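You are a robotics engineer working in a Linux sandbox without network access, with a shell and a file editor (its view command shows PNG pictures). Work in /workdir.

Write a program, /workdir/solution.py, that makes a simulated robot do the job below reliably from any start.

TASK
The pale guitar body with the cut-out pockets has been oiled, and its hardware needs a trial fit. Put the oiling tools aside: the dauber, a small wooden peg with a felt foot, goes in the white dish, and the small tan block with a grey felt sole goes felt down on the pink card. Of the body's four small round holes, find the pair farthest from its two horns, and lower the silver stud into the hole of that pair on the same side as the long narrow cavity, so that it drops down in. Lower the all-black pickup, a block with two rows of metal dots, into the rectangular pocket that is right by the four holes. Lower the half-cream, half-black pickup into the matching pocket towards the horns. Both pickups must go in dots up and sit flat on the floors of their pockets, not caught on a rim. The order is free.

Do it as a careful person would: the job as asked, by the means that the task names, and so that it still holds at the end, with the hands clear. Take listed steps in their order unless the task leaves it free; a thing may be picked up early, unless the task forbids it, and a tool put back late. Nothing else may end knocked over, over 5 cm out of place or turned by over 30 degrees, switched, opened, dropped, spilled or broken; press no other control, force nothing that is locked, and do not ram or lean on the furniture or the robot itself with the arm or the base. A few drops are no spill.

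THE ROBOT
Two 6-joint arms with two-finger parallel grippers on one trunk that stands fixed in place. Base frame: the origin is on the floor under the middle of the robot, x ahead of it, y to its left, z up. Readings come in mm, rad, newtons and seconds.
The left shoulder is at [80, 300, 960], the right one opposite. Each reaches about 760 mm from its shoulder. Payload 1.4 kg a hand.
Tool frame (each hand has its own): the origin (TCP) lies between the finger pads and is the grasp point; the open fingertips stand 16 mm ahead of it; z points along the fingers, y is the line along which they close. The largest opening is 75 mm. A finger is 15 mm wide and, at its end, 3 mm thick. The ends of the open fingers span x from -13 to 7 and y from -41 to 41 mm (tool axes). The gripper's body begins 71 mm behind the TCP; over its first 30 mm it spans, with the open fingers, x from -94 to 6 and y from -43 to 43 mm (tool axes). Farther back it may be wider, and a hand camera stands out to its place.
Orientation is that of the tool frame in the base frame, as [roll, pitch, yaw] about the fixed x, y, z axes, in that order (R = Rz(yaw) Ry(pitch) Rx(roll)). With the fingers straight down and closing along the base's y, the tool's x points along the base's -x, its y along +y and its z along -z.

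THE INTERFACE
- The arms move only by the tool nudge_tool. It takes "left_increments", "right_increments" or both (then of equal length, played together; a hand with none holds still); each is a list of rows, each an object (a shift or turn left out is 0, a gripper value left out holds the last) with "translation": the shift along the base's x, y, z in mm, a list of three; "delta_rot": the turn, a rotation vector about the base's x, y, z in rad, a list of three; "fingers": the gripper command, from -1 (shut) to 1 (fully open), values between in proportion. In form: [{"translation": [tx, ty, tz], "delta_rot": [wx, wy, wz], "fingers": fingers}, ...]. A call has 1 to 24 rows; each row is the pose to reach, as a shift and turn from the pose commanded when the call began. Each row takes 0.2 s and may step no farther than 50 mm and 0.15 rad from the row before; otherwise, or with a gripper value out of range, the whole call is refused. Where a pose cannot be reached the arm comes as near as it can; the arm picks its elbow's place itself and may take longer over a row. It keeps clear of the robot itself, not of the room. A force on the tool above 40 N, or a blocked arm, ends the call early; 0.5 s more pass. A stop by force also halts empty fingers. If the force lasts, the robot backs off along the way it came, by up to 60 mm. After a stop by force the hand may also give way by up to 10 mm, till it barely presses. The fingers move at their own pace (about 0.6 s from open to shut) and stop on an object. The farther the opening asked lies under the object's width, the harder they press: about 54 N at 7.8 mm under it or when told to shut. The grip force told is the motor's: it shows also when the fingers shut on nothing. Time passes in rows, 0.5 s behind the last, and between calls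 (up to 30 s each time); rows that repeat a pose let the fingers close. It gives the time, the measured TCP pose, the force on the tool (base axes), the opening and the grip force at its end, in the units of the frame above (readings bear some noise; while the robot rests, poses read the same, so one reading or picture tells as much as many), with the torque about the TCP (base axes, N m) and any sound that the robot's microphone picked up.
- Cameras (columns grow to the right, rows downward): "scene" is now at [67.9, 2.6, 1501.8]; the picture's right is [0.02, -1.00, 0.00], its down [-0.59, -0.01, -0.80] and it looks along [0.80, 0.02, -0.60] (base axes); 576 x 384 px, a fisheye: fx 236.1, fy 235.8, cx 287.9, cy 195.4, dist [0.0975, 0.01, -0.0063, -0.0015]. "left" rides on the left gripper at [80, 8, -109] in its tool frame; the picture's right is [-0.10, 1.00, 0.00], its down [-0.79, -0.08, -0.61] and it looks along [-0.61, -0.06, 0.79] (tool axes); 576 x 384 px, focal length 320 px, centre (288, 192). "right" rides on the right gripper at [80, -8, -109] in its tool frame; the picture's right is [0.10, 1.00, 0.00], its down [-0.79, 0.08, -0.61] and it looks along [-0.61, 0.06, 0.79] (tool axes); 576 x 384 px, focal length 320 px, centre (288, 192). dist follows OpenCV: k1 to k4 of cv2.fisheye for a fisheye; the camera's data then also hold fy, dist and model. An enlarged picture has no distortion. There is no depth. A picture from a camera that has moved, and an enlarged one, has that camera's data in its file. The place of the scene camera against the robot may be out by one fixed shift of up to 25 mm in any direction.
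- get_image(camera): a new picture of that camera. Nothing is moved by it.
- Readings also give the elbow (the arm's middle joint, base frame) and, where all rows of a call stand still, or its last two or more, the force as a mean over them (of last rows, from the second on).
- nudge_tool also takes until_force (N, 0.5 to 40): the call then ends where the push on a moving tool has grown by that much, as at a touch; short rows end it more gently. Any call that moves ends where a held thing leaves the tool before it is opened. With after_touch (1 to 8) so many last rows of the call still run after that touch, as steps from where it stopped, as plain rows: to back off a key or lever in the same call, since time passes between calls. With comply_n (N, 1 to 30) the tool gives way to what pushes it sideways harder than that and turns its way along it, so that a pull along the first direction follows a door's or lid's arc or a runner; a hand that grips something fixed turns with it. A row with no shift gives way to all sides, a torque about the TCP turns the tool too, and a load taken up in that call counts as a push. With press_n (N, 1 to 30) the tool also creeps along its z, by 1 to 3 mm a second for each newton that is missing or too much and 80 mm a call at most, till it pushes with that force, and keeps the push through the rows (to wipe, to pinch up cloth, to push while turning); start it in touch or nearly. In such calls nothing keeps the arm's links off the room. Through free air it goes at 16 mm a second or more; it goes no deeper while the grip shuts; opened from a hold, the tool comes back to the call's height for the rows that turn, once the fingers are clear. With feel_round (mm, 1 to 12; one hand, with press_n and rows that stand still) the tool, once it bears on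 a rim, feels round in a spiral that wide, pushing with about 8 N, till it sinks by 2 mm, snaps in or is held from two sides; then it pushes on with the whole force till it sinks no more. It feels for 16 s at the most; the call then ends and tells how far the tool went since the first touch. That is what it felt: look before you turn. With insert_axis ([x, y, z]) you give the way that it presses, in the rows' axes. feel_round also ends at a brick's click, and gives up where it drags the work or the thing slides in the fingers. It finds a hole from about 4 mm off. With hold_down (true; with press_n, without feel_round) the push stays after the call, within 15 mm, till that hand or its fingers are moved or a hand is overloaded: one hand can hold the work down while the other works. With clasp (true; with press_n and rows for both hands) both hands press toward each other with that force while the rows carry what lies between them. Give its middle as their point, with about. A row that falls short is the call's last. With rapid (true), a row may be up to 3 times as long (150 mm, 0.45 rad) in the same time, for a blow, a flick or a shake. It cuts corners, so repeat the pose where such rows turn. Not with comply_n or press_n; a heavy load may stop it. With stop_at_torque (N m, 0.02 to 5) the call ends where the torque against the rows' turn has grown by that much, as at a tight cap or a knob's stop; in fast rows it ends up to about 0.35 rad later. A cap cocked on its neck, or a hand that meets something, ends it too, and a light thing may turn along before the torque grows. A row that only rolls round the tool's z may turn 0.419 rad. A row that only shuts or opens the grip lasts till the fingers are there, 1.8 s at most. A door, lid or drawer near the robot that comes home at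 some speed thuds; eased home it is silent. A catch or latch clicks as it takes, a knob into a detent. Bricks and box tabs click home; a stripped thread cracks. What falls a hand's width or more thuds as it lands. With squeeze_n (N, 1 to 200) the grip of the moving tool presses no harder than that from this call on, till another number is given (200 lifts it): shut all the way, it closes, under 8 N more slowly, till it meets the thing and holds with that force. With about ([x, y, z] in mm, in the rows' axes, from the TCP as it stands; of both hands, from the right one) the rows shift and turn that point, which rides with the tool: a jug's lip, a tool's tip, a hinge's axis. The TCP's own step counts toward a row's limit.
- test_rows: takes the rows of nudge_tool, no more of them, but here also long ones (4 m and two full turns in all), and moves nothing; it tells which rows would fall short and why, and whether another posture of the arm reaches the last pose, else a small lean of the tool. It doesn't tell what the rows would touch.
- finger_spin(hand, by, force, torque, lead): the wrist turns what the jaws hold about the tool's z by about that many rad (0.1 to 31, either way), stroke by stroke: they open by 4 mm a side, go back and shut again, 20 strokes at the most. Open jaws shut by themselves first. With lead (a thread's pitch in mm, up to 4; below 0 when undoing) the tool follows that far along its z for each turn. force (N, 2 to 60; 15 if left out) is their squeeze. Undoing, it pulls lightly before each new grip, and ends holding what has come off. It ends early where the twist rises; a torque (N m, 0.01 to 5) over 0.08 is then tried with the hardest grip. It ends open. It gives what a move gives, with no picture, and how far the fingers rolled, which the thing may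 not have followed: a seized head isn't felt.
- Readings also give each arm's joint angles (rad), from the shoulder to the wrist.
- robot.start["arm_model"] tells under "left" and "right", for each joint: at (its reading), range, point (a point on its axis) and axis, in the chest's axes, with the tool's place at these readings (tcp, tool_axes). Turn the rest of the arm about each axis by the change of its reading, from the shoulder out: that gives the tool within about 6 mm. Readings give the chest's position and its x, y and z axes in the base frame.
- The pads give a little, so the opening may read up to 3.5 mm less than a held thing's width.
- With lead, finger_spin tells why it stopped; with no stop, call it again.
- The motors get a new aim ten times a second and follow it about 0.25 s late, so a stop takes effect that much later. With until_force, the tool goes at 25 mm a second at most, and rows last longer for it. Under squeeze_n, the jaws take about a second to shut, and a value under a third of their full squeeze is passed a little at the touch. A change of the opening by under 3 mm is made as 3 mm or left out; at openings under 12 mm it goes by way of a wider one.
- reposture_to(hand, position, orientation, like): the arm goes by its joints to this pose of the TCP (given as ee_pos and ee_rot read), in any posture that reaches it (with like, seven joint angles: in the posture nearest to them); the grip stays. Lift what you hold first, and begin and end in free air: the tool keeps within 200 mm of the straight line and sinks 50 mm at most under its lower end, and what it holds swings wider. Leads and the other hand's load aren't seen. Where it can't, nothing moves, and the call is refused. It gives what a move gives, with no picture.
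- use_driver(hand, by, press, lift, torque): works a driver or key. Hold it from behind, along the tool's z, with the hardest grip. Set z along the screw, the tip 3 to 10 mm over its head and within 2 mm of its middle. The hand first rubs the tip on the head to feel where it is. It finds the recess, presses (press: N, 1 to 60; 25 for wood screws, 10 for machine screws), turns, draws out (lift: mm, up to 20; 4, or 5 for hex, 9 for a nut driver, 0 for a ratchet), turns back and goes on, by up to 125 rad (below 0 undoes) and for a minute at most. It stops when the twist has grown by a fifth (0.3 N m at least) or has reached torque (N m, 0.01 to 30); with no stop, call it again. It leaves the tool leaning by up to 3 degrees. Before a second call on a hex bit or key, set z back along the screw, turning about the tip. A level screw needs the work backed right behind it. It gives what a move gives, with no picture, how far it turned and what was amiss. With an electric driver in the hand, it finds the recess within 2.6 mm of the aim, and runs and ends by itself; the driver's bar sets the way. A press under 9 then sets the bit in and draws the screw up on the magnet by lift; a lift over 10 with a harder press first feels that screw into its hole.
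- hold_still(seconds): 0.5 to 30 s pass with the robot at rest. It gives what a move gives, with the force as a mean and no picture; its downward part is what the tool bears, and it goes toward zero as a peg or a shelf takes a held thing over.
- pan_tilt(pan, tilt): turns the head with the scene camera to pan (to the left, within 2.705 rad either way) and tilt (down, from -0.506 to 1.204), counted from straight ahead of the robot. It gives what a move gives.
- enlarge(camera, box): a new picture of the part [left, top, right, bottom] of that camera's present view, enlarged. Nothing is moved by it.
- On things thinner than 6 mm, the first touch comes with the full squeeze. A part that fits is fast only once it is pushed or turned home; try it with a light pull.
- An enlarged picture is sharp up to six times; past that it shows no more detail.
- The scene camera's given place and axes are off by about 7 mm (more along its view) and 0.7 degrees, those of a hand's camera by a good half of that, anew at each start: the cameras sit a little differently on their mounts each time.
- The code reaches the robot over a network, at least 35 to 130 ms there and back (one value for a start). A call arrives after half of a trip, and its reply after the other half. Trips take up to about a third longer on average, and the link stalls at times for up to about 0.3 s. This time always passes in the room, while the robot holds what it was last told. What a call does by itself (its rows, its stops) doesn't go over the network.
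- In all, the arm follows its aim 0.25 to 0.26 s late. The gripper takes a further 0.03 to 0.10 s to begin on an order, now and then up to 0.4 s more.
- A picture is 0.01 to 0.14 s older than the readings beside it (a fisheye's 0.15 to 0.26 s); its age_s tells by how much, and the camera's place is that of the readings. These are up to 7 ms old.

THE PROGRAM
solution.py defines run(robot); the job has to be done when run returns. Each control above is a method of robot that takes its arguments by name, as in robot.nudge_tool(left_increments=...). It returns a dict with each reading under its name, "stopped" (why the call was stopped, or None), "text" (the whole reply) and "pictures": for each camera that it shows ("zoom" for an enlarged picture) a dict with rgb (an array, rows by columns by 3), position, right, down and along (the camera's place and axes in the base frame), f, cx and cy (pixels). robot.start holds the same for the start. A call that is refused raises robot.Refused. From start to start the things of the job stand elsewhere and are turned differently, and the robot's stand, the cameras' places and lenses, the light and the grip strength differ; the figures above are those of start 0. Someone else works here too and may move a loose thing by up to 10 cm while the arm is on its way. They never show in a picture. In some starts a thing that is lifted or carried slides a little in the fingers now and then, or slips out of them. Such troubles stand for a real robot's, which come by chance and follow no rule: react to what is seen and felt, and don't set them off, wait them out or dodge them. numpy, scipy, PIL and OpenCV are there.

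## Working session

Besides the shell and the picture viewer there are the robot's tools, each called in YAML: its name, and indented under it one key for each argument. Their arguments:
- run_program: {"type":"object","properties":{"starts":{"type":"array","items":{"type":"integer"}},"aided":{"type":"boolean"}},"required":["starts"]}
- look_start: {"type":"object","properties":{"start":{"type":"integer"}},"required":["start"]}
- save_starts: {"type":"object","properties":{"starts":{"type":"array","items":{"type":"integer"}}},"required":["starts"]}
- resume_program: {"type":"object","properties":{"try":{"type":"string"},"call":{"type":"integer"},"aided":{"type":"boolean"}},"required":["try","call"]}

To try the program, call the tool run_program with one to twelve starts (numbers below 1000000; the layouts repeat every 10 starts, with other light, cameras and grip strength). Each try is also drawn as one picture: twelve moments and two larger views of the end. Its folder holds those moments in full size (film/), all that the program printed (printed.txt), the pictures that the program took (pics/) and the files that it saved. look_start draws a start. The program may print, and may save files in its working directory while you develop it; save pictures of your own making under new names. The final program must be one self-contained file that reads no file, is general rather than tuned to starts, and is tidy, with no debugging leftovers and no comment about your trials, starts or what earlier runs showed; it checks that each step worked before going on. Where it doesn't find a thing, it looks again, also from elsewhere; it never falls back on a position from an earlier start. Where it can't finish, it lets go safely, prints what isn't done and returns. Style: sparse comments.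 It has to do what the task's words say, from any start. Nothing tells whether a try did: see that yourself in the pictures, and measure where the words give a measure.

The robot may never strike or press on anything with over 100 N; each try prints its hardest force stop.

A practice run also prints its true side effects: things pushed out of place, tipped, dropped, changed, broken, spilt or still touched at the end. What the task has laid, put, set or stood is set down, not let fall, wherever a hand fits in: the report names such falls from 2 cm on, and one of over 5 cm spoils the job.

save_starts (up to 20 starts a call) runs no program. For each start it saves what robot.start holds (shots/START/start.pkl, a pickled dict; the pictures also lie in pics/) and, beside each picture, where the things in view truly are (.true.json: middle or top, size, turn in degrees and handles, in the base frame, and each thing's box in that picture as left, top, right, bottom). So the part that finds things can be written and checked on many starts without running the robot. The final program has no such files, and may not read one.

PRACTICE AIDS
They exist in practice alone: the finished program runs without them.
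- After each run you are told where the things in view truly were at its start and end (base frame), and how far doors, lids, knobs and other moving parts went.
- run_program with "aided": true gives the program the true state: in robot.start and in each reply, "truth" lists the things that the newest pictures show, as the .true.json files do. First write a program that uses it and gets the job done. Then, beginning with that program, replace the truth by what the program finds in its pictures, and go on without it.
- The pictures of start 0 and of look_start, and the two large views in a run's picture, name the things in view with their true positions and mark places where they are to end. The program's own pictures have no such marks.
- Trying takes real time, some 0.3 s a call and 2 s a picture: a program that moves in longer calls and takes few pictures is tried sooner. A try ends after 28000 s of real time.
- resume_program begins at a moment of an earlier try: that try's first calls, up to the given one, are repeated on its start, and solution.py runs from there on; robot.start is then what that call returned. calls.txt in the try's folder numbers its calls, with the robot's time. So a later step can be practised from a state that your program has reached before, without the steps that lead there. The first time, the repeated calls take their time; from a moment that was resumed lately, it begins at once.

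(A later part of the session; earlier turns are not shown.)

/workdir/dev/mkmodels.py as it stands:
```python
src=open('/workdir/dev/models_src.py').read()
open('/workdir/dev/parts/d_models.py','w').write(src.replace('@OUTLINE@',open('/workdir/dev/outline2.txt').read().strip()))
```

run_program:
  starts: [121,122,123,124,125,126,127,128,129,130]

```text
start 121: the program ran to its end; ended at 458 s after 374 calls; force stops 0; side effects: none; picture: runs/077_start121/film.png
truly, at the start (base frame, mm): bridge stud middle [550.0, -250.0, 918.0], turned -90.0 degrees; lower tailpiece hole top [522.0, 28.0, 916.0], turned -15.0 degrees; felt oil dauber middle [564.0, -163.0, 943.0], turned -90.0 degrees; felt waxing block middle [530.0, 140.0, 958.0], turned -90.0 degrees; build card middle [460.0, 447.0, 901.0], turned 138.0 degrees; black pickup middle [567.0, 328.0, 910.0], turned -121.0 degrees; bridge pickup pocket top [563.0, -55.0, 924.0], turned -90.0 degrees; cream striped pickup middle [460.0, -270.0, 910.0], turned -90.0 degrees; neck pickup pocket top [564.0, -153.0, 924.0], turned -90.0 degrees; tool drawer middle [600.0, 370.0, 740.0], slid to 0.0 (shut 0.0, open 360.0); hardware drawer middle [600.0, -410.0, 740.0], slid to 0.0 (shut 0.0, open 360.0); guitar body middle [569.0, -56.0, 921.0], turned -90.0 degrees; drilled stud holder middle [705.0, -400.0, 911.0], turned -108.0 degrees; clamp drawer middle [600.0, -20.0, 740.0], slid to 0.0 (shut 0.0, open 360.0)
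truly, at the end (base frame, mm): bridge stud middle [522.0, 28.0, 935.0], turned -66.0 degrees; lower tailpiece hole top [522.0, 28.0, 916.0], turned -15.0 degrees; felt oil dauber middle [504.0, -421.0, 936.0], turned -118.0 degrees; white oil dish middle [501.0, -419.0, 918.0], turned 48.0 degrees; felt waxing block middle [460.0, 446.0, 918.0], turned -43.0 degrees; build card middle [460.0, 447.0, 901.0], turned 138.0 degrees; black pickup middle [564.0, -57.0, 934.0], turned -88.0 degrees; bridge pickup pocket top [563.0, -55.0, 924.0], turned -90.0 degrees; cream striped pickup middle [568.0, -158.0, 934.0], turned -85.0 degrees; neck pickup pocket top [564.0, -153.0, 924.0], turned -90.0 degrees
truly, parts that move: tool drawer slides from 0 (shut) to 360 (open) mm: 0 at the start, 0 to 0 on the way, 0 at the end; hardware drawer slides from 0 (shut) to 360 (open) mm: 0 at the start, 0 to 0 on the way, 0 at the end; clamp drawer slides from 0 (shut) to 360 (open) mm: 0 at the start, 0 to 0 on the way, 0 at the end; maple board middle fret slides from 0 (shut) to 2 (open) mm: 0 at the start, 0 to 0 on the way, 0 at the end; rosewood board middle fret slides from 0 (shut) to 2 (open) mm: 0 at the start, 0 to 0 on the way, 0 at the end; bench scale tare button slides from 0 (shut) to 2 (open) mm: -0 at the start, -0 to -0 on the way, -0 at the end
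Everything is in place.

start 122: the program ran to its end; ended at 380 s after 322 calls; force stops 0; side effects: none; picture: runs/077_start122/film.png
truly, at the start (base frame, mm): bridge stud middle [550.0, -250.0, 918.0], turned -90.0 degrees; lower tailpiece hole top [522.0, 28.0, 916.0], turned -15.0 degrees; felt oil dauber middle [564.0, -163.0, 943.0], turned -90.0 degrees; felt waxing block middle [530.0, 140.0, 958.0], turned -90.0 degrees; build card middle [542.0, 436.0, 901.0], turned -59.0 degrees; black pickup middle [474.0, 311.0, 910.0], turned -49.0 degrees; bridge pickup pocket top [563.0, -55.0, 924.0], turned -90.0 degrees; cream striped pickup middle [460.0, -270.0, 910.0], turned -90.0 degrees; neck pickup pocket top [564.0, -153.0, 924.0], turned -90.0 degrees; tool drawer middle [600.0, 370.0, 740.0], slid to 0.0 (shut 0.0, open 360.0); hardware drawer middle [600.0, -410.0, 740.0], slid to 0.0 (shut 0.0, open 360.0); guitar body middle [569.0, -56.0, 921.0], turned -90.0 degrees; drilled stud holder middle [705.0, -400.0, 911.0], turned -108.0 degrees; clamp drawer middle [600.0, -20.0, 740.0], slid to 0.0 (shut 0.0, open 360.0)
truly, at the end (base frame, mm): bridge stud middle [522.0, 28.0, 934.0], turned -61.0 degrees; lower tailpiece hole top [522.0, 28.0, 916.0], turned -15.0 degrees; felt oil dauber middle [540.0, -421.0, 936.0], turned -119.0 degrees; white oil dish middle [538.0, -420.0, 918.0], turned -34.0 degrees; felt waxing block middle [544.0, 436.0, 918.0], turned -59.0 degrees; build card middle [542.0, 436.0, 901.0], turned -59.0 degrees; black pickup middle [564.0, -54.0, 934.0], turned -89.0 degrees; bridge pickup pocket top [563.0, -55.0, 924.0], turned -90.0 degrees; cream striped pickup middle [566.0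, -154.0, 934.0], turned -89.0 degrees; neck pickup pocket top [564.0, -153.0, 924.0], turned -90.0 degrees; wooden mallet middle [712.0, 505.0, 930.0], turned 88.0 degrees
truly, parts that move: tool drawer slides from 0 (shut) to 360 (open) mm: 0 at the start, 0 to 0 on the way, 0 at the end; hardware drawer slides from 0 (shut) to 360 (open) mm: 0 at the start, 0 to 0 on the way, 0 at the end; clamp drawer slides from 0 (shut) to 360 (open) mm: 0 at the start, 0 to 0 on the way, 0 at the end; maple board middle fret slides from 0 (shut) to 2 (open) mm: 0 at the start, 0 to 0 on the way, 0 at the end; rosewood board middle fret slides from 0 (shut) to 2 (open) mm: 0 at the start, 0 to 0 on the way, 0 at the end; bench scale tare button slides from 0 (shut) to 2 (open) mm: -0 at the start, -0 to -0 on the way, -0 at the end
Everything is in place.

start 123: the program ran to its end; ended at 395 s after 332 calls; force stops 0; side effects: none; picture: runs/077_start123/film.png
truly, at the start (base frame, mm): bridge stud middle [600.0, -200.0, 918.0], turned -90.0 degrees; lower tailpiece hole top [572.0, 78.0, 916.0], turned -15.0 degrees; felt oil dauber middle [614.0, -113.0, 943.0], turned -90.0 degrees; white oil dish middle [636.0, -332.0, 918.0], turned 49.0 degrees; felt waxing block middle [580.0, 190.0, 958.0], turned -90.0 degrees; build card middle [488.0, 367.0, 901.0], turned -72.0 degrees; bridge pickup pocket top [613.0, -5.0, 924.0], turned -90.0 degrees; cream striped pickup middle [510.0, -220.0, 910.0], turned -90.0 degrees; neck pickup pocket top [614.0, -103.0, 924.0], turned -90.0 degrees; hardware drawer middle [650.0, -360.0, 740.0], slid to 0.0 (shut 0.0, open 360.0); tool drawer middle [650.0, 420.0, 740.0], slid to 0.0 (shut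 0.0, open 360.0); guitar body middle [619.0, -6.0, 921.0], turned -90.0 degrees; drilled stud holder middle [755.0, -350.0, 911.0], turned -108.0 degrees; clamp drawer middle [650.0, 30.0, 740.0], slid to 0.0 (shut 0.0, open 360.0)
truly, at the end (base frame, mm): bridge stud middle [572.0, 78.0, 934.0], turned -64.0 degrees; lower tailpiece hole top [572.0, 78.0, 916.0], turned -15.0 degrees; felt oil dauber middle [637.0, -331.0, 936.0], turned -112.0 degrees; white oil dish middle [636.0, -332.0, 918.0], turned 49.0 degrees; felt waxing block middle [489.0, 365.0, 918.0], turned -72.0 degrees; build card middle [488.0, 367.0, 901.0], turned -72.0 degrees; black pickup middle [613.0, -6.0, 934.0], turned 92.0 degrees; bridge pickup pocket top [613.0, -5.0, 924.0], turned -90.0 degrees; cream striped pickup middle [618.0, -103.0, 934.0], turned -88.0 degrees; neck pickup pocket top [614.0, -103.0, 924.0], turned -90.0 degrees
truly, parts that move: hardware drawer slides from 0 (shut) to 360 (open) mm: 0 at the start, 0 to 0 on the way, 0 at the end; tool drawer slides from 0 (shut) to 360 (open) mm: 0 at the start, 0 to 0 on the way, 0 at the end; clamp drawer slides from 0 (shut) to 360 (open) mm: 0 at the start, 0 to 0 on the way, 0 at the end; maple board middle fret slides from 0 (shut) to 2 (open) mm: 0 at the start, 0 to 0 on the way, 0 at the end; rosewood board middle fret slides from 0 (shut) to 2 (open) mm: 0 at the start, 0 to 0 on the way, 0 at the end; bench scale tare button slides from 0 (shut) to 2 (open) mm: -0 at the start, -0 to -0 on the way, -0 at the end
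Everything is in place.

start 124: the program ran to its end; ended at 702 s after 504 calls; force stops 0; side effects: none; picture: runs/077_start124/film.png
truly, at the start (base frame, mm): bridge stud middle [600.0, -200.0, 918.0], turned -90.0 degrees; lower tailpiece hole top [572.0, 78.0, 916.0], turned -15.0 degrees; felt oil dauber middle [614.0, -113.0, 943.0], turned -90.0 degrees; felt waxing block middle [580.0, 190.0, 958.0], turned -90.0 degrees; build card middle [502.0, 415.0, 901.0], turned 172.0 degrees; black pickup middle [593.0, 260.0, 910.0], turned 95.0 degrees; bridge pickup pocket top [613.0, -5.0, 924.0], turned -90.0 degrees; cream striped pickup middle [510.0, -220.0, 910.0], turned -90.0 degrees; neck pickup pocket top [614.0, -103.0, 924.0], turned -90.0 degrees; hardware drawer middle [650.0, -360.0, 740.0], slid to 0.0 (shut 0.0, open 360.0); tool drawer middle [650.0, 420.0, 740.0], slid to 0.0 (shut 0.0, open 360.0); guitar body middle [619.0, -6.0, 921.0], turned -90.0 degrees; drilled stud holder middle [755.0, -350.0, 911.0], turned -108.0 degrees; clamp drawer middle [650.0, 30.0, 740.0], slid to 0.0 (shut 0.0, open 360.0)
truly, at the end (base frame, mm): bridge stud middle [572.0, 78.0, 934.0], turned -64.0 degrees; lower tailpiece hole top [572.0, 78.0, 916.0], turned -15.0 degrees; felt oil dauber middle [600.0, -400.0, 936.0], turned -119.0 degrees; white oil dish middle [599.0, -400.0, 918.0], turned 128.0 degrees; felt waxing block middle [501.0, 415.0, 918.0], turned -8.0 degrees; build card middle [502.0, 415.0, 901.0], turned 172.0 degrees; black pickup middle [612.0, -6.0, 934.0], turned 91.0 degrees; bridge pickup pocket top [613.0, -5.0, 924.0], turned -90.0 degrees; cream striped pickup middle [619.0, -104.0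, 934.0], turned -89.0 degrees; neck pickup pocket top [614.0, -103.0, 924.0], turned -90.0 degrees
truly, parts that move: hardware drawer slides from 0 (shut) to 360 (open) mm: 0 at the start, 0 to 0 on the way, 0 at the end; tool drawer slides from 0 (shut) to 360 (open) mm: 0 at the start, 0 to 0 on the way, 0 at the end; clamp drawer slides from 0 (shut) to 360 (open) mm: 0 at the start, 0 to 0 on the way, 0 at the end; maple board middle fret slides from 0 (shut) to 2 (open) mm: 0 at the start, 0 to 0 on the way, 0 at the end; bench scale tare button slides from 0 (shut) to 2 (open) mm: -0 at the start, -0 to -0 on the way, -0 at the end
the right arm was stopped: stopped in row 4 (right hand): the held thing left the tool; the commanded pose is now the measured one
the black pickup slipped out of the fingers
the right arm was stopped: stopped in row 4 (right hand): the held thing left the tool; the commanded pose is now the measured one
the black pickup slipped out of the fingers
Everything is in place.

start 125: the program ran to its end; ended at 486 s after 407 calls; force stops 0; side effects: none; picture: runs/077_start125/film.png
truly, at the start (base frame, mm): lower tailpiece hole top [522.0, 28.0, 916.0], turned -15.0 degrees; felt oil dauber middle [564.0, -163.0, 943.0], turned -90.0 degrees; felt waxing block middle [530.0, 140.0, 958.0], turned -90.0 degrees; build card middle [439.0, 428.0, 901.0], turned 177.0 degrees; black pickup middle [468.0, 315.0, 910.0], turned 127.0 degrees; bridge pickup pocket top [563.0, -55.0, 924.0], turned -90.0 degrees; cream striped pickup middle [460.0, -270.0, 910.0], turned -90.0 degrees; neck pickup pocket top [564.0, -153.0, 924.0], turned -90.0 degrees; tool drawer middle [600.0, 370.0, 740.0], slid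 to 0.0 (shut 0.0, open 360.0); hardware drawer middle [600.0, -410.0, 740.0], slid to 0.0 (shut 0.0, open 360.0); guitar body middle [569.0, -56.0, 921.0], turned -90.0 degrees; drilled stud holder middle [705.0, -400.0, 911.0], turned -108.0 degrees; clamp drawer middle [600.0, -20.0, 740.0], slid to 0.0 (shut 0.0, open 360.0)
truly, at the end (base frame, mm): bridge stud middle [522.0, 28.0, 934.0], turned -64.0 degrees; lower tailpiece hole top [522.0, 28.0, 916.0], turned -15.0 degrees; felt oil dauber middle [593.0, -431.0, 936.0], turned -119.0 degrees; white oil dish middle [591.0, -431.0, 918.0], turned -79.0 degrees; felt waxing block middle [439.0, 428.0, 918.0], turned -3.0 degrees; build card middle [439.0, 428.0, 901.0], turned 177.0 degrees; black pickup middle [564.0, -57.0, 934.0], turned 91.0 degrees; bridge pickup pocket top [563.0, -55.0, 924.0], turned -90.0 degrees; cream striped pickup middle [569.0, -154.0, 934.0], turned -88.0 degrees; neck pickup pocket top [564.0, -153.0, 924.0], turned -90.0 degrees
truly, parts that move: tool drawer slides from 0 (shut) to 360 (open) mm: 0 at the start, 0 to 0 on the way, 0 at the end; hardware drawer slides from 0 (shut) to 360 (open) mm: 0 at the start, 0 to 0 on the way, 0 at the end; clamp drawer slides from 0 (shut) to 360 (open) mm: 0 at the start, 0 to 0 on the way, 0 at the end; maple board middle fret slides from 0 (shut) to 2 (open) mm: 0 at the start, 0 to 0 on the way, 0 at the end; rosewood board middle fret slides from 0 (shut) to 2 (open) mm: 0 at the start, 0 to 0 on the way, 0 at the end; bench scale tare button slides from 0 (shut) to 2 (open) mm: -0 at the start, -0 to -0 on the way, -0 at the end
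Everything is in place.

start 126: the program ran to its end; ended at 466 s after 374 calls; force stops 0; side effects: none; picture: runs/077_start126/film.png
truly, at the start (base frame, mm): bridge stud middle [600.0, -300.0, 918.0], turned -90.0 degrees; lower tailpiece hole top [572.0, -22.0, 916.0], turned -15.0 degrees; felt oil dauber middle [614.0, -213.0, 943.0], turned -90.0 degrees; felt waxing block middle [580.0, 90.0, 958.0], turned -90.0 degrees; build card middle [633.0, 349.0, 901.0], turned 88.0 degrees; black pickup middle [686.0, 230.0, 910.0], turned -19.0 degrees; bridge pickup pocket top [613.0, -105.0, 924.0], turned -90.0 degrees; neck pickup pocket top [614.0, -203.0, 924.0], turned -90.0 degrees; tool drawer middle [650.0, 320.0, 740.0], slid to 0.0 (shut 0.0, open 360.0); hardware drawer middle [650.0, -460.0, 740.0], slid to 0.0 (shut 0.0, open 360.0); guitar body middle [619.0, -106.0, 921.0], turned -90.0 degrees; clamp drawer middle [650.0, -70.0, 740.0], slid to 0.0 (shut 0.0, open 360.0); drilled stud holder middle [755.0, -450.0, 911.0], turned -108.0 degrees; wooden mallet middle [762.0, 455.0, 930.0], turned 88.0 degrees
truly, at the end (base frame, mm): bridge stud middle [572.0, -22.0, 934.0], turned -60.0 degrees; lower tailpiece hole top [572.0, -22.0, 916.0], turned -15.0 degrees; felt oil dauber middle [639.0, -383.0, 936.0], turned -107.0 degrees; white oil dish middle [636.0, -383.0, 918.0], turned -77.0 degrees; felt waxing block middle [633.0, 349.0, 918.0], turned -92.0 degrees; build card middle [634.0, 349.0, 901.0], turned 88.0 degrees; black pickup middle [615.0, -105.0, 934.0], turned -90.0 degrees; bridge pickup pocket top [613.0, -105.0, 924.0], turned -90.0 degrees; cream striped pickup middle [616.0,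 -205.0, 934.0], turned -88.0 degrees; neck pickup pocket top [614.0, -203.0, 924.0], turned -90.0 degrees
truly, parts that move: tool drawer slides from 0 (shut) to 360 (open) mm: 0 at the start, 0 to 0 on the way, 0 at the end; hardware drawer slides from 0 (shut) to 360 (open) mm: 0 at the start, 0 to 0 on the way, 0 at the end; clamp drawer slides from 0 (shut) to 360 (open) mm: 0 at the start, 0 to 0 on the way, 0 at the end; maple board middle fret slides from 0 (shut) to 2 (open) mm: 0 at the start, 0 to 0 on the way, 0 at the end; rosewood board middle fret slides from 0 (shut) to 2 (open) mm: 0 at the start, 0 to 0 on the way, 0 at the end; bench scale tare button slides from 0 (shut) to 2 (open) mm: -0 at the start, -0 to -0 on the way, -0 at the end
the black pickup is not where it was
Everything is in place.

start 127: the program ran to its end; ended at 419 s after 348 calls; force stops 0; side effects: none; picture: runs/077_start127/film.png
truly, at the start (base frame, mm): bridge stud middle [550.0, -250.0, 918.0], turned -90.0 degrees; lower tailpiece hole top [522.0, 28.0, 916.0], turned -15.0 degrees; felt oil dauber middle [564.0, -163.0, 943.0], turned -90.0 degrees; white oil dish middle [497.0, -395.0, 918.0], turned -118.0 degrees; felt waxing block middle [530.0, 140.0, 958.0], turned -90.0 degrees; build card middle [482.0, 449.0, 901.0], turned 67.0 degrees; black pickup middle [612.0, 243.0, 910.0], turned 103.0 degrees; bridge pickup pocket top [563.0, -55.0, 924.0], turned -90.0 degrees; cream striped pickup middle [460.0, -270.0, 910.0], turned -90.0 degrees; neck pickup pocket top [564.0, -153.0, 924.0], turned -90.0 degrees; tool drawer middle [600.0, 370.0, 740.0], slid to 0.0 (shut 0.0, open 360.0); hardware drawer middle [600.0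, -410.0, 740.0], slid to 0.0 (shut 0.0, open 360.0); guitar body middle [569.0, -56.0, 921.0], turned -90.0 degrees; drilled stud holder middle [705.0, -400.0, 911.0], turned -108.0 degrees; clamp drawer middle [600.0, -20.0, 740.0], slid to 0.0 (shut 0.0, open 360.0)
truly, at the end (base frame, mm): bridge stud middle [522.0, 28.0, 934.0], turned -61.0 degrees; lower tailpiece hole top [522.0, 28.0, 916.0], turned -15.0 degrees; felt oil dauber middle [501.0, -394.0, 936.0], turned -116.0 degrees; white oil dish middle [497.0, -395.0, 918.0], turned -118.0 degrees; felt waxing block middle [482.0, 447.0, 918.0], turned -113.0 degrees; build card middle [482.0, 449.0, 901.0], turned 67.0 degrees; black pickup middle [566.0, -54.0, 934.0], turned 93.0 degrees; bridge pickup pocket top [563.0, -55.0, 924.0], turned -90.0 degrees; cream striped pickup middle [566.0, -155.0, 934.0], turned -88.0 degrees; neck pickup pocket top [564.0, -153.0, 924.0], turned -90.0 degrees
truly, parts that move: tool drawer slides from 0 (shut) to 360 (open) mm: 0 at the start, 0 to 0 on the way, 0 at the end; hardware drawer slides from 0 (shut) to 360 (open) mm: 0 at the start, 0 to 0 on the way, 0 at the end; clamp drawer slides from 0 (shut) to 360 (open) mm: 0 at the start, 0 to 0 on the way, 0 at the end; maple board middle fret slides from 0 (shut) to 2 (open) mm: 0 at the start, 0 to 0 on the way, 0 at the end; bench scale tare button slides from 0 (shut) to 2 (open) mm: -0 at the start, -0 to -0 on the way, -0 at the end
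Everything is in place.

start 128: the program ran to its end; ended at 386 s after 310 calls; force stops 0; side effects: none; picture: runs/077_start128/film.png
truly, at the start (base frame, mm): bridge stud middle [550.0, -200.0, 918.0], turned -90.0 degrees; lower tailpiece hole top [522.0, 78.0, 916.0], turned -15.0 degrees; felt oil dauber middle [564.0, -113.0, 943.0], turned -90.0 degrees; felt waxing block middle [530.0, 190.0, 958.0], turned -90.0 degrees; build card middle [447.0, 302.0, 901.0], turned 76.0 degrees; black pickup middle [559.0, 351.0, 910.0], turned 31.0 degrees; bridge pickup pocket top [563.0, -5.0, 924.0], turned -90.0 degrees; cream striped pickup middle [460.0, -220.0, 910.0], turned -90.0 degrees; neck pickup pocket top [564.0, -103.0, 924.0], turned -90.0 degrees; hardware drawer middle [600.0, -360.0, 740.0], slid to 0.0 (shut 0.0, open 360.0); tool drawer middle [600.0, 420.0, 740.0], slid to 0.0 (shut 0.0, open 360.0); guitar body middle [569.0, -6.0, 921.0], turned -90.0 degrees; drilled stud holder middle [705.0, -350.0, 911.0], turned -108.0 degrees; clamp drawer middle [600.0, 30.0, 740.0], slid to 0.0 (shut 0.0, open 360.0)
truly, at the end (base frame, mm): bridge stud middle [522.0, 78.0, 934.0], turned -62.0 degrees; lower tailpiece hole top [522.0, 78.0, 916.0], turned -15.0 degrees; felt oil dauber middle [585.0, -451.0, 936.0], turned -125.0 degrees; white oil dish middle [584.0, -450.0, 918.0], turned 3.0 degrees; felt waxing block middle [450.0, 301.0, 918.0], turned -104.0 degrees; build card middle [448.0, 302.0, 901.0], turned 76.0 degrees; black pickup middle [564.0, -5.0, 934.0], turned 91.0 degrees; bridge pickup pocket top [563.0, -5.0, 924.0], turned -90.0 degrees; cream striped pickup middle [566.0, -104.0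, 934.0], turned -88.0 degrees; neck pickup pocket top [564.0, -103.0, 924.0], turned -90.0 degrees; wooden mallet middle [712.0, 555.0, 930.0], turned 88.0 degrees
truly, parts that move: hardware drawer slides from 0 (shut) to 360 (open) mm: 0 at the start, 0 to 0 on the way, 0 at the end; tool drawer slides from 0 (shut) to 360 (open) mm: 0 at the start, 0 to 0 on the way, 0 at the end; clamp drawer slides from 0 (shut) to 360 (open) mm: 0 at the start, 0 to 0 on the way, 0 at the end; maple board middle fret slides from 0 (shut) to 2 (open) mm: 0 at the start, 0 to 0 on the way, 0 at the end; rosewood board middle fret slides from 0 (shut) to 2 (open) mm: 0 at the start, 0 to 0 on the way, 0 at the end; bench scale tare button slides from 0 (shut) to 2 (open) mm: -0 at the start, -0 to -0 on the way, -0 at the end
Everything is in place.

start 129: the program ran to its end; ended at 724 s after 469 calls; force stops 0; side effects: none; picture: runs/077_start129/film.png
truly, at the start (base frame, mm): lower tailpiece hole top [522.0, 28.0, 916.0], turned -15.0 degrees; felt oil dauber middle [564.0, -163.0, 943.0], turned -90.0 degrees; white oil dish middle [547.0, -370.0, 918.0], turned -52.0 degrees; felt waxing block middle [530.0, 140.0, 958.0], turned -90.0 degrees; build card middle [447.0, 485.0, 901.0], turned -134.0 degrees; black pickup middle [469.0, 287.0, 910.0], turned -159.0 degrees; bridge pickup pocket top [563.0, -55.0, 924.0], turned -90.0 degrees; cream striped pickup middle [460.0, -270.0, 910.0], turned -90.0 degrees; neck pickup pocket top [564.0, -153.0, 924.0], turned -90.0 degrees; tool drawer middle [600.0, 370.0, 740.0], slid to 0.0 (shut 0.0, open 360.0); hardware drawer middle [600.0, -410.0, 740.0], slid to 0.0 (shut 0.0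, open 360.0); guitar body middle [569.0, -56.0, 921.0], turned -90.0 degrees; drilled stud holder middle [705.0, -400.0, 911.0], turned -108.0 degrees; clamp drawer middle [600.0, -20.0, 740.0], slid to 0.0 (shut 0.0, open 360.0)
truly, at the end (base frame, mm): bridge stud middle [522.0, 28.0, 934.0], turned -62.0 degrees; lower tailpiece hole top [522.0, 28.0, 916.0], turned -15.0 degrees; felt oil dauber middle [550.0, -370.0, 936.0], turned -113.0 degrees; white oil dish middle [547.0, -370.0, 918.0], turned -52.0 degrees; felt waxing block middle [447.0, 484.0, 918.0], turned -134.0 degrees; build card middle [447.0, 485.0, 901.0], turned -134.0 degrees; black pickup middle [527.0, -64.0, 935.0], turned 4.0 degrees; bridge pickup pocket top [563.0, -55.0, 924.0], turned -90.0 degrees; cream striped pickup middle [566.0, -154.0, 934.0], turned -88.0 degrees; neck pickup pocket top [564.0, -153.0, 924.0], turned -90.0 degrees
truly, parts that move: tool drawer slides from 0 (shut) to 360 (open) mm: 0 at the start, 0 to 0 on the way, 0 at the end; hardware drawer slides from 0 (shut) to 360 (open) mm: 0 at the start, 0 to 0 on the way, 0 at the end; clamp drawer slides from 0 (shut) to 360 (open) mm: 0 at the start, 0 to 0 on the way, 0 at the end; maple board middle fret slides from 0 (shut) to 2 (open) mm: 0 at the start, 0 to 0 on the way, 0 at the end; rosewood board middle fret slides from 0 (shut) to 2 (open) mm: 0 at the start, 0 to 0 on the way, 0 at the end; bench scale tare button slides from 0 (shut) to 2 (open) mm: -0 at the start, -0 to -0 on the way, -0 at the end
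the right arm was stopped: stopped in row 6 (right hand): the held thing left the tool; the commanded pose is now the measured one
the black pickup slipped out of the fingers
the right arm was stopped: stopped in row 6 (right hand): the held thing left the tool; the commanded pose is now the measured one
the black pickup slipped out of the fingers
no arm can right the black pickup
no arm can right the black pickup
no arm can right the black pickup
Not in place: black pickup

start 130: the program ran to its end; ended at 452 s after 366 calls; force stops 0; side effects: none; picture: runs/077_start130/film.png
truly, at the start (base frame, mm): bridge stud middle [600.0, -250.0, 918.0], turned -90.0 degrees; lower tailpiece hole top [572.0, 28.0, 916.0], turned -15.0 degrees; felt oil dauber middle [614.0, -163.0, 943.0], turned -90.0 degrees; white oil dish middle [670.0, -356.0, 918.0], turned 178.0 degrees; felt waxing block middle [580.0, 140.0, 958.0], turned -90.0 degrees; build card middle [491.0, 444.0, 901.0], turned -108.0 degrees; black pickup middle [562.0, 267.0, 910.0], turned 22.0 degrees; bridge pickup pocket top [613.0, -55.0, 924.0], turned -90.0 degrees; cream striped pickup middle [510.0, -270.0, 910.0], turned -90.0 degrees; neck pickup pocket top [614.0, -153.0, 924.0], turned -90.0 degrees; tool drawer middle [650.0, 370.0, 740.0], slid to 0.0 (shut 0.0, open 360.0); hardware drawer middle [650.0, -410.0, 740.0], slid to 0.0 (shut 0.0, open 360.0); drilled stud holder middle [755.0, -400.0, 911.0], turned -108.0 degrees; guitar body middle [619.0, -56.0, 921.0], turned -90.0 degrees; clamp drawer middle [650.0, -20.0, 740.0], slid to 0.0 (shut 0.0, open 360.0)
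truly, at the end (base frame, mm): bridge stud middle [572.0, 28.0, 934.0], turned -61.0 degrees; lower tailpiece hole top [572.0, 28.0, 916.0], turned -15.0 degrees; felt oil dauber middle [673.0, -356.0, 936.0], turned -109.0 degrees; white oil dish middle [670.0, -356.0, 918.0], turned 178.0 degrees; felt waxing block middle [494.0, 444.0, 918.0], turned -108.0 degrees; build card middle [493.0, 445.0, 901.0], turned -108.0 degrees; black pickup middle [613.0, -55.0, 934.0], turned 91.0 degrees; bridge pickup pocket top [613.0, -55.0, 924.0], turned -90.0 degrees; cream striped pickup middle [618.0, -154.0, 934.0], turned -89.0 degrees; neck pickup pocket top [614.0, -153.0, 924.0], turned -90.0 degrees
truly, parts that move: tool drawer slides from 0 (shut) to 360 (open) mm: 0 at the start, 0 to 0 on the way, 0 at the end; hardware drawer slides from 0 (shut) to 360 (open) mm: 0 at the start, 0 to 0 on the way, 0 at the end; clamp drawer slides from 0 (shut) to 360 (open) mm: 0 at the start, 0 to 0 on the way, 0 at the end; maple board middle fret slides from 0 (shut) to 2 (open) mm: 0 at the start, 0 to 0 on the way, 0 at the end; rosewood board middle fret slides from 0 (shut) to 2 (open) mm: 0 at the start, 0 to 0 on the way, 0 at the end; bench scale tare button slides from 0 (shut) to 2 (open) mm: -0 at the start, -0 to -0 on the way, -0 at the end
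Everything is in place.
```

View /workdir/runs/077_start129/film.png

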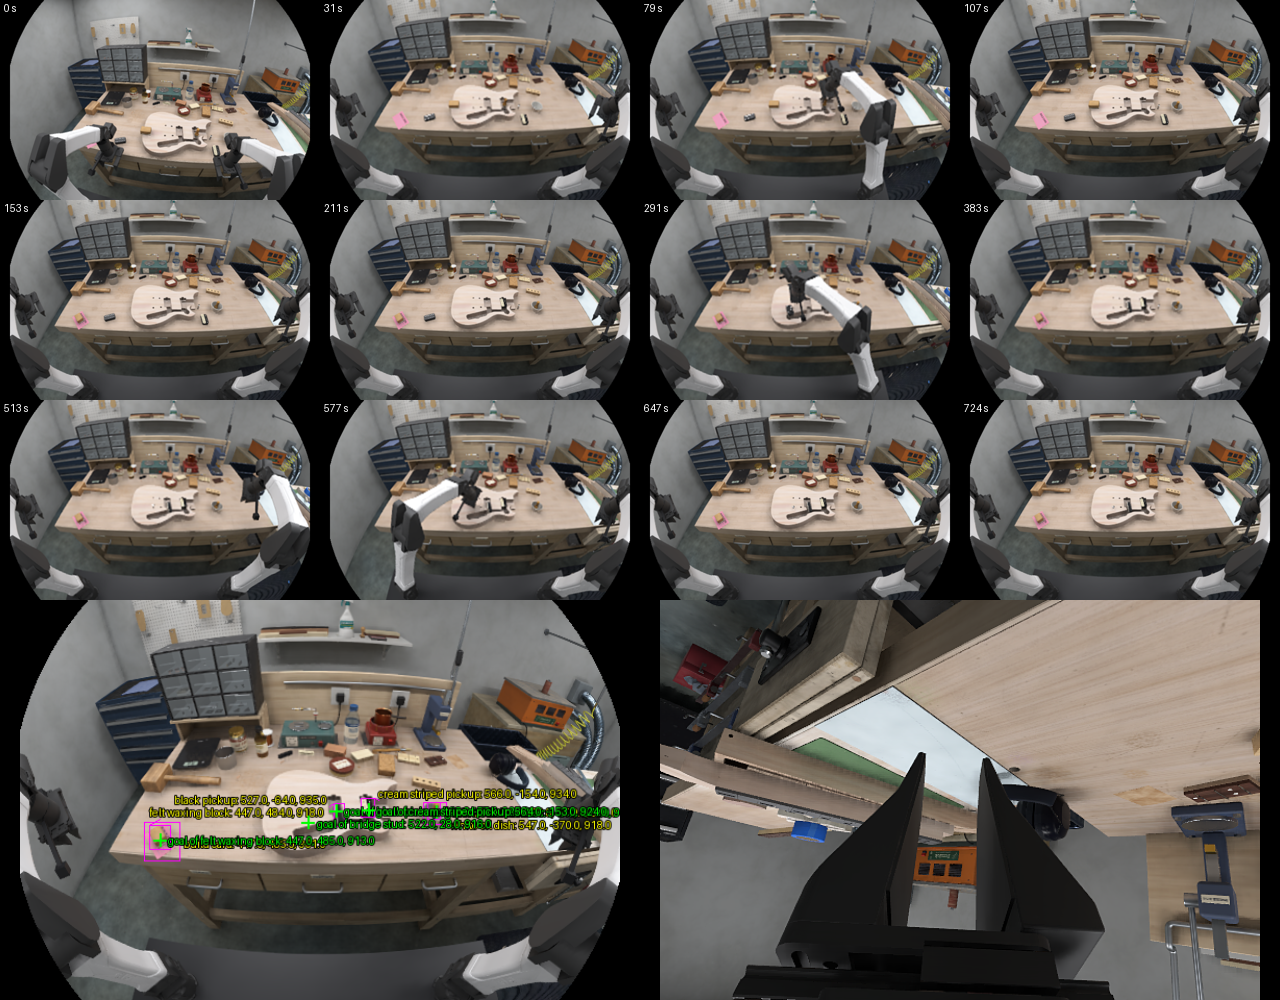

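```bash
cd /workdir && ls runs/077_start129 runs/077_start129/film && ls runs/077_start129/pics | wc -l && ls dev && cat dev/ends.py && cat dev/build.sh && ls dev/parts
```

```text
runs/077_start129:
calls.txt
film
film.png
pics
printed.txt
solution.py

runs/077_start129/film:
00_0s.png
01_31s.png
02_79s.png
03_107s.png
04_153s.png
05_211s.png
06_291s.png
07_383s.png
08_513s.png
09_577s.png
10_647s.png
11_724s.png
544
__pycache__
ba0.pkl
ba1.pkl
ba2.pkl
ba_guitar.py
ba_guitar2.py
build.sh
cams.pkl
drop.py
drops
ed.py
ends.py
ex.py
exp1.py
exp10.py
exp11.py
exp12.py
exp13.py
exp14.py
exp15.py
exp16.py
exp17.py
exp18.py
exp19.py
exp2.py
exp20.py
exp21.py
exp22.py
exp23.py
exp24.py
exp25.py
exp26.py
exp27.py
exp28.py
exp29.py
exp3.py
exp30.py
exp4.py
exp5.py
exp6.py
exp7.py
exp8.py
exp9.py
expc.py
eyes.pkl
fall0.pkl
fall0.py
final_v1.py
final_v2.py
final_v3_candidate.py
final_v4_candidate.py
finger_ba.py
fr1.py
fr2.py
fr3.py
fr4.pkl
fr4.py
fr5.py
fr6.py
h1.pkl
h2.pkl
h3.pkl
h4.pkl
h5.pkl
h6.pkl
kin0.py
last_solution.py
lib.py
mkmodels.py
mkplans.py
models_src.py
mont.py
norm_guitar.py
off.py
outline.txt
outline2.txt
parts
parts_old_1
parts_old_10
parts_old_11
parts_old_12
parts_old_13
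parts_old_2
parts_old_3
parts_old_4
parts_old_5
parts_old_6
parts_old_7
parts_old_8
parts_old_9
plans
plot.py
reg.py
res.py
s2.sh
show.py
summ.py
sw.pkl
sw2.pkl
t1.py
t10.py
t11.py
t12.py
t13.py
t14.py
t15.py
t16.py
t17.py
t18.py
t19.py
t2.py
t20.py
t21.py
t22.py
t23.py
t24.py
t25.py
t26.py
t27.py
t28.py
t29.py
t3.py
t30.py
t31.log
t31.out
t31.py
t32.py
t33.py
t34.py
t35.py
t36.py
t37.py
t38.py
t39.py
t4.py
t40.py
t41.pkl
t41.py
t42.py
t43.py
t44.py
t45.py
t46.py
t47.py
t48.py
t49.py
t5.py
t50.py
t51.py
t52.py
t53.py
t54.py
t55.py
t56.py
t57.py
t58.py
t59.py
t6.py
t60.py
t7.py
t8.py
t9.py
tints.pkl
tracer.py
truth.pkl
v.png
v35.png
v37.png
v72.png
v73.png
vis0.py
import sys,glob,json,numpy as np
from PIL import Image,ImageDraw
rows=[]
for run in sorted(sum((glob.glob('/workdir/runs/%s*'%p) for p in sys.argv[1:]),[])):
    Z=sorted(glob.glob(run+'/pics/*_zoom.json'));F=[json.load(open(f)) for f in Z]
    k=max(k for k in range(len(Z)-3) if all(F[k+i]['position'][2]>1400 and F[k+i]['f']<900 for i in range(4)))
    ims=[Image.open(f[:-5]+'.png').convert('RGB') for f in Z[k+4:k+9]]
    ims=[i.crop((i.width//2-i.height//3,i.height//6,i.width//2+i.height//3,i.height*5//6)).resize((150,150),Image.LANCZOS) for i in ims]
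    row=Image.new('RGB',(750,150))
    for j,i in enumerate(ims): row.paste(i,(150*j,0))
    ImageDraw.Draw(row).text((2,2),run[-3:],fill=(255,0,0));rows.append(row)
h=(len(rows)+1)//2
m=Image.new('RGB',(1510,150*h))
for j,r in enumerate(rows): m.paste(r,(760*(j//h),150*(j%h)))
m.save('/workdir/m.png')
#!/bin/bash
cd /workdir/dev; python3 mkmodels.py
if [ "$1" = final ]; then cat parts/*.py > ../solution.py; else cat parts/*.py tracer.py > ../solution.py; fi
python3 -m pyflakes ../solution.py 2>/dev/null; python3 -c "import ast;ast.parse(open('../solution.py').read())"
a_geom.py
c_vision.py
d_models.py
e_arm.py
f_world.py
g_job.py
```

```bash
cd /workdir && cat runs/077_start129/calls.txt | awk '{print}' | sed -n 150,470p | cut -c1-110 | grep -v enlarge | head -230
```

```text
150 187.7 s get_image
152 190.1 s nudge_tool
153 190.2 s get_image
155 192.7 s nudge_tool
156 192.8 s get_image
158 195.2 s nudge_tool
159 195.2 s get_image
161 197.5 s nudge_tool
162 197.6 s get_image
164 199.9 s nudge_tool
165 201.3 s nudge_tool
167 201.4 s get_image
168 203.0 s nudge_tool
169 208.6 s nudge_tool
170 209.8 s nudge_tool
171 210.8 s pan_tilt
172 210.8 s get_image
184 224.1 s nudge_tool
185 224.1 s get_image
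187 225.8 s nudge_tool
188 227.2 s nudge_tool
190 228.7 s nudge_tool
192 230.3 s nudge_tool
193 232.0 s nudge_tool
194 233.7 s nudge_tool
195 239.1 s nudge_tool
196 240.8 s nudge_tool
197 242.2 s nudge_tool
198 242.3 s get_image
200 244.7 s nudge_tool
201 246.1 s nudge_tool
202 247.5 s nudge_tool
203 248.8 s nudge_tool
204 250.2 s nudge_tool
205 251.6 s nudge_tool
206 252.9 s nudge_tool
207 258.4 s nudge_tool
208 259.6 s nudge_tool
209 260.6 s pan_tilt
210 260.7 s get_image
222 269.1 s nudge_tool
223 273.0 s nudge_tool
224 273.1 s get_image
226 274.8 s nudge_tool
227 276.2 s nudge_tool
228 277.6 s nudge_tool
230 279.2 s nudge_tool
232 280.8 s nudge_tool
233 282.1 s nudge_tool
234 283.5 s nudge_tool
235 284.9 s nudge_tool
236 286.2 s nudge_tool
237 287.4 s nudge_tool
238 288.9 s nudge_tool
239 291.0 s nudge_tool
240 292.5 s hold_still
241 293.9 s nudge_tool
242 299.3 s nudge_tool
243 302.2 s nudge_tool
244 303.3 s pan_tilt
245 303.3 s get_image
262 329.7 s nudge_tool
263 333.1 s nudge_tool
264 333.1 s get_image
266 334.9 s nudge_tool
267 336.2 s nudge_tool
268 337.7 s nudge_tool
270 339.3 s nudge_tool
272 341.0 s nudge_tool
273 342.4 s nudge_tool
274 343.7 s nudge_tool
275 345.1 s nudge_tool
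276 346.3 s nudge_tool
277 347.7 s nudge_tool
278 350.2 s nudge_tool
279 351.7 s hold_still
280 353.1 s nudge_tool
281 358.5 s nudge_tool
282 360.9 s nudge_tool
283 361.9 s pan_tilt
284 362.0 s get_image
298 412.1 s pan_tilt
299 412.1 s get_image
315 440.4 s nudge_tool
316 440.4 s get_image
318 442.1 s nudge_tool
319 443.5 s nudge_tool
321 445.0 s nudge_tool
323 446.5 s nudge_tool
324 447.6 s nudge_tool
325 449.7 s nudge_tool
326 453.1 s nudge_tool
327 454.4 s nudge_tool
328 454.5 s get_image
330 456.3 s nudge_tool
331 456.4 s get_image
333 458.3 s nudge_tool
334 458.3 s get_image
336 460.2 s nudge_tool
337 460.2 s get_image
339 462.1 s nudge_tool
340 462.2 s get_image
342 468.1 s nudge_tool
343 473.5 s nudge_tool
344 478.8 s nudge_tool
345 484.2 s nudge_tool
346 489.5 s nudge_tool
347 491.3 s nudge_tool
348 493.1 s nudge_tool
349 493.1 s get_image
351 496.4 s nudge_tool
352 498.2 s nudge_tool
353 498.2 s get_image
355 501.8 s nudge_tool
356 503.5 s nudge_tool
357 503.6 s get_image
359 505.2 s nudge_tool
360 506.6 s nudge_tool
361 508.0 s nudge_tool
362 513.4 s nudge_tool
363 516.3 s nudge_tool
364 517.4 s pan_tilt
365 517.4 s get_image
381 547.5 s nudge_tool
382 549.8 s nudge_tool
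383 549.9 s get_image
385 551.7 s nudge_tool
386 553.0 s nudge_tool
388 554.5 s nudge_tool
390 556.0 s nudge_tool
391 557.5 s nudge_tool
392 559.0 s nudge_tool
393 560.3 s nudge_tool
394 561.5 s nudge_tool
395 564.3 s nudge_tool
396 566.0 s nudge_tool
397 566.1 s get_image
399 569.5 s nudge_tool
400 571.5 s nudge_tool
401 571.5 s get_image
403 574.7 s nudge_tool
404 576.6 s nudge_tool
405 576.6 s get_image
407 580.0 s nudge_tool
408 581.7 s nudge_tool
409 581.8 s get_image
411 583.8 s nudge_tool
412 585.1 s nudge_tool
414 585.2 s get_image
415 586.8 s nudge_tool
416 592.1 s nudge_tool
417 594.3 s nudge_tool
418 595.3 s pan_tilt
419 595.4 s get_image
435 646.5 s pan_tilt
436 646.5 s get_image
453 697.5 s pan_tilt
454 697.5 s get_image
```

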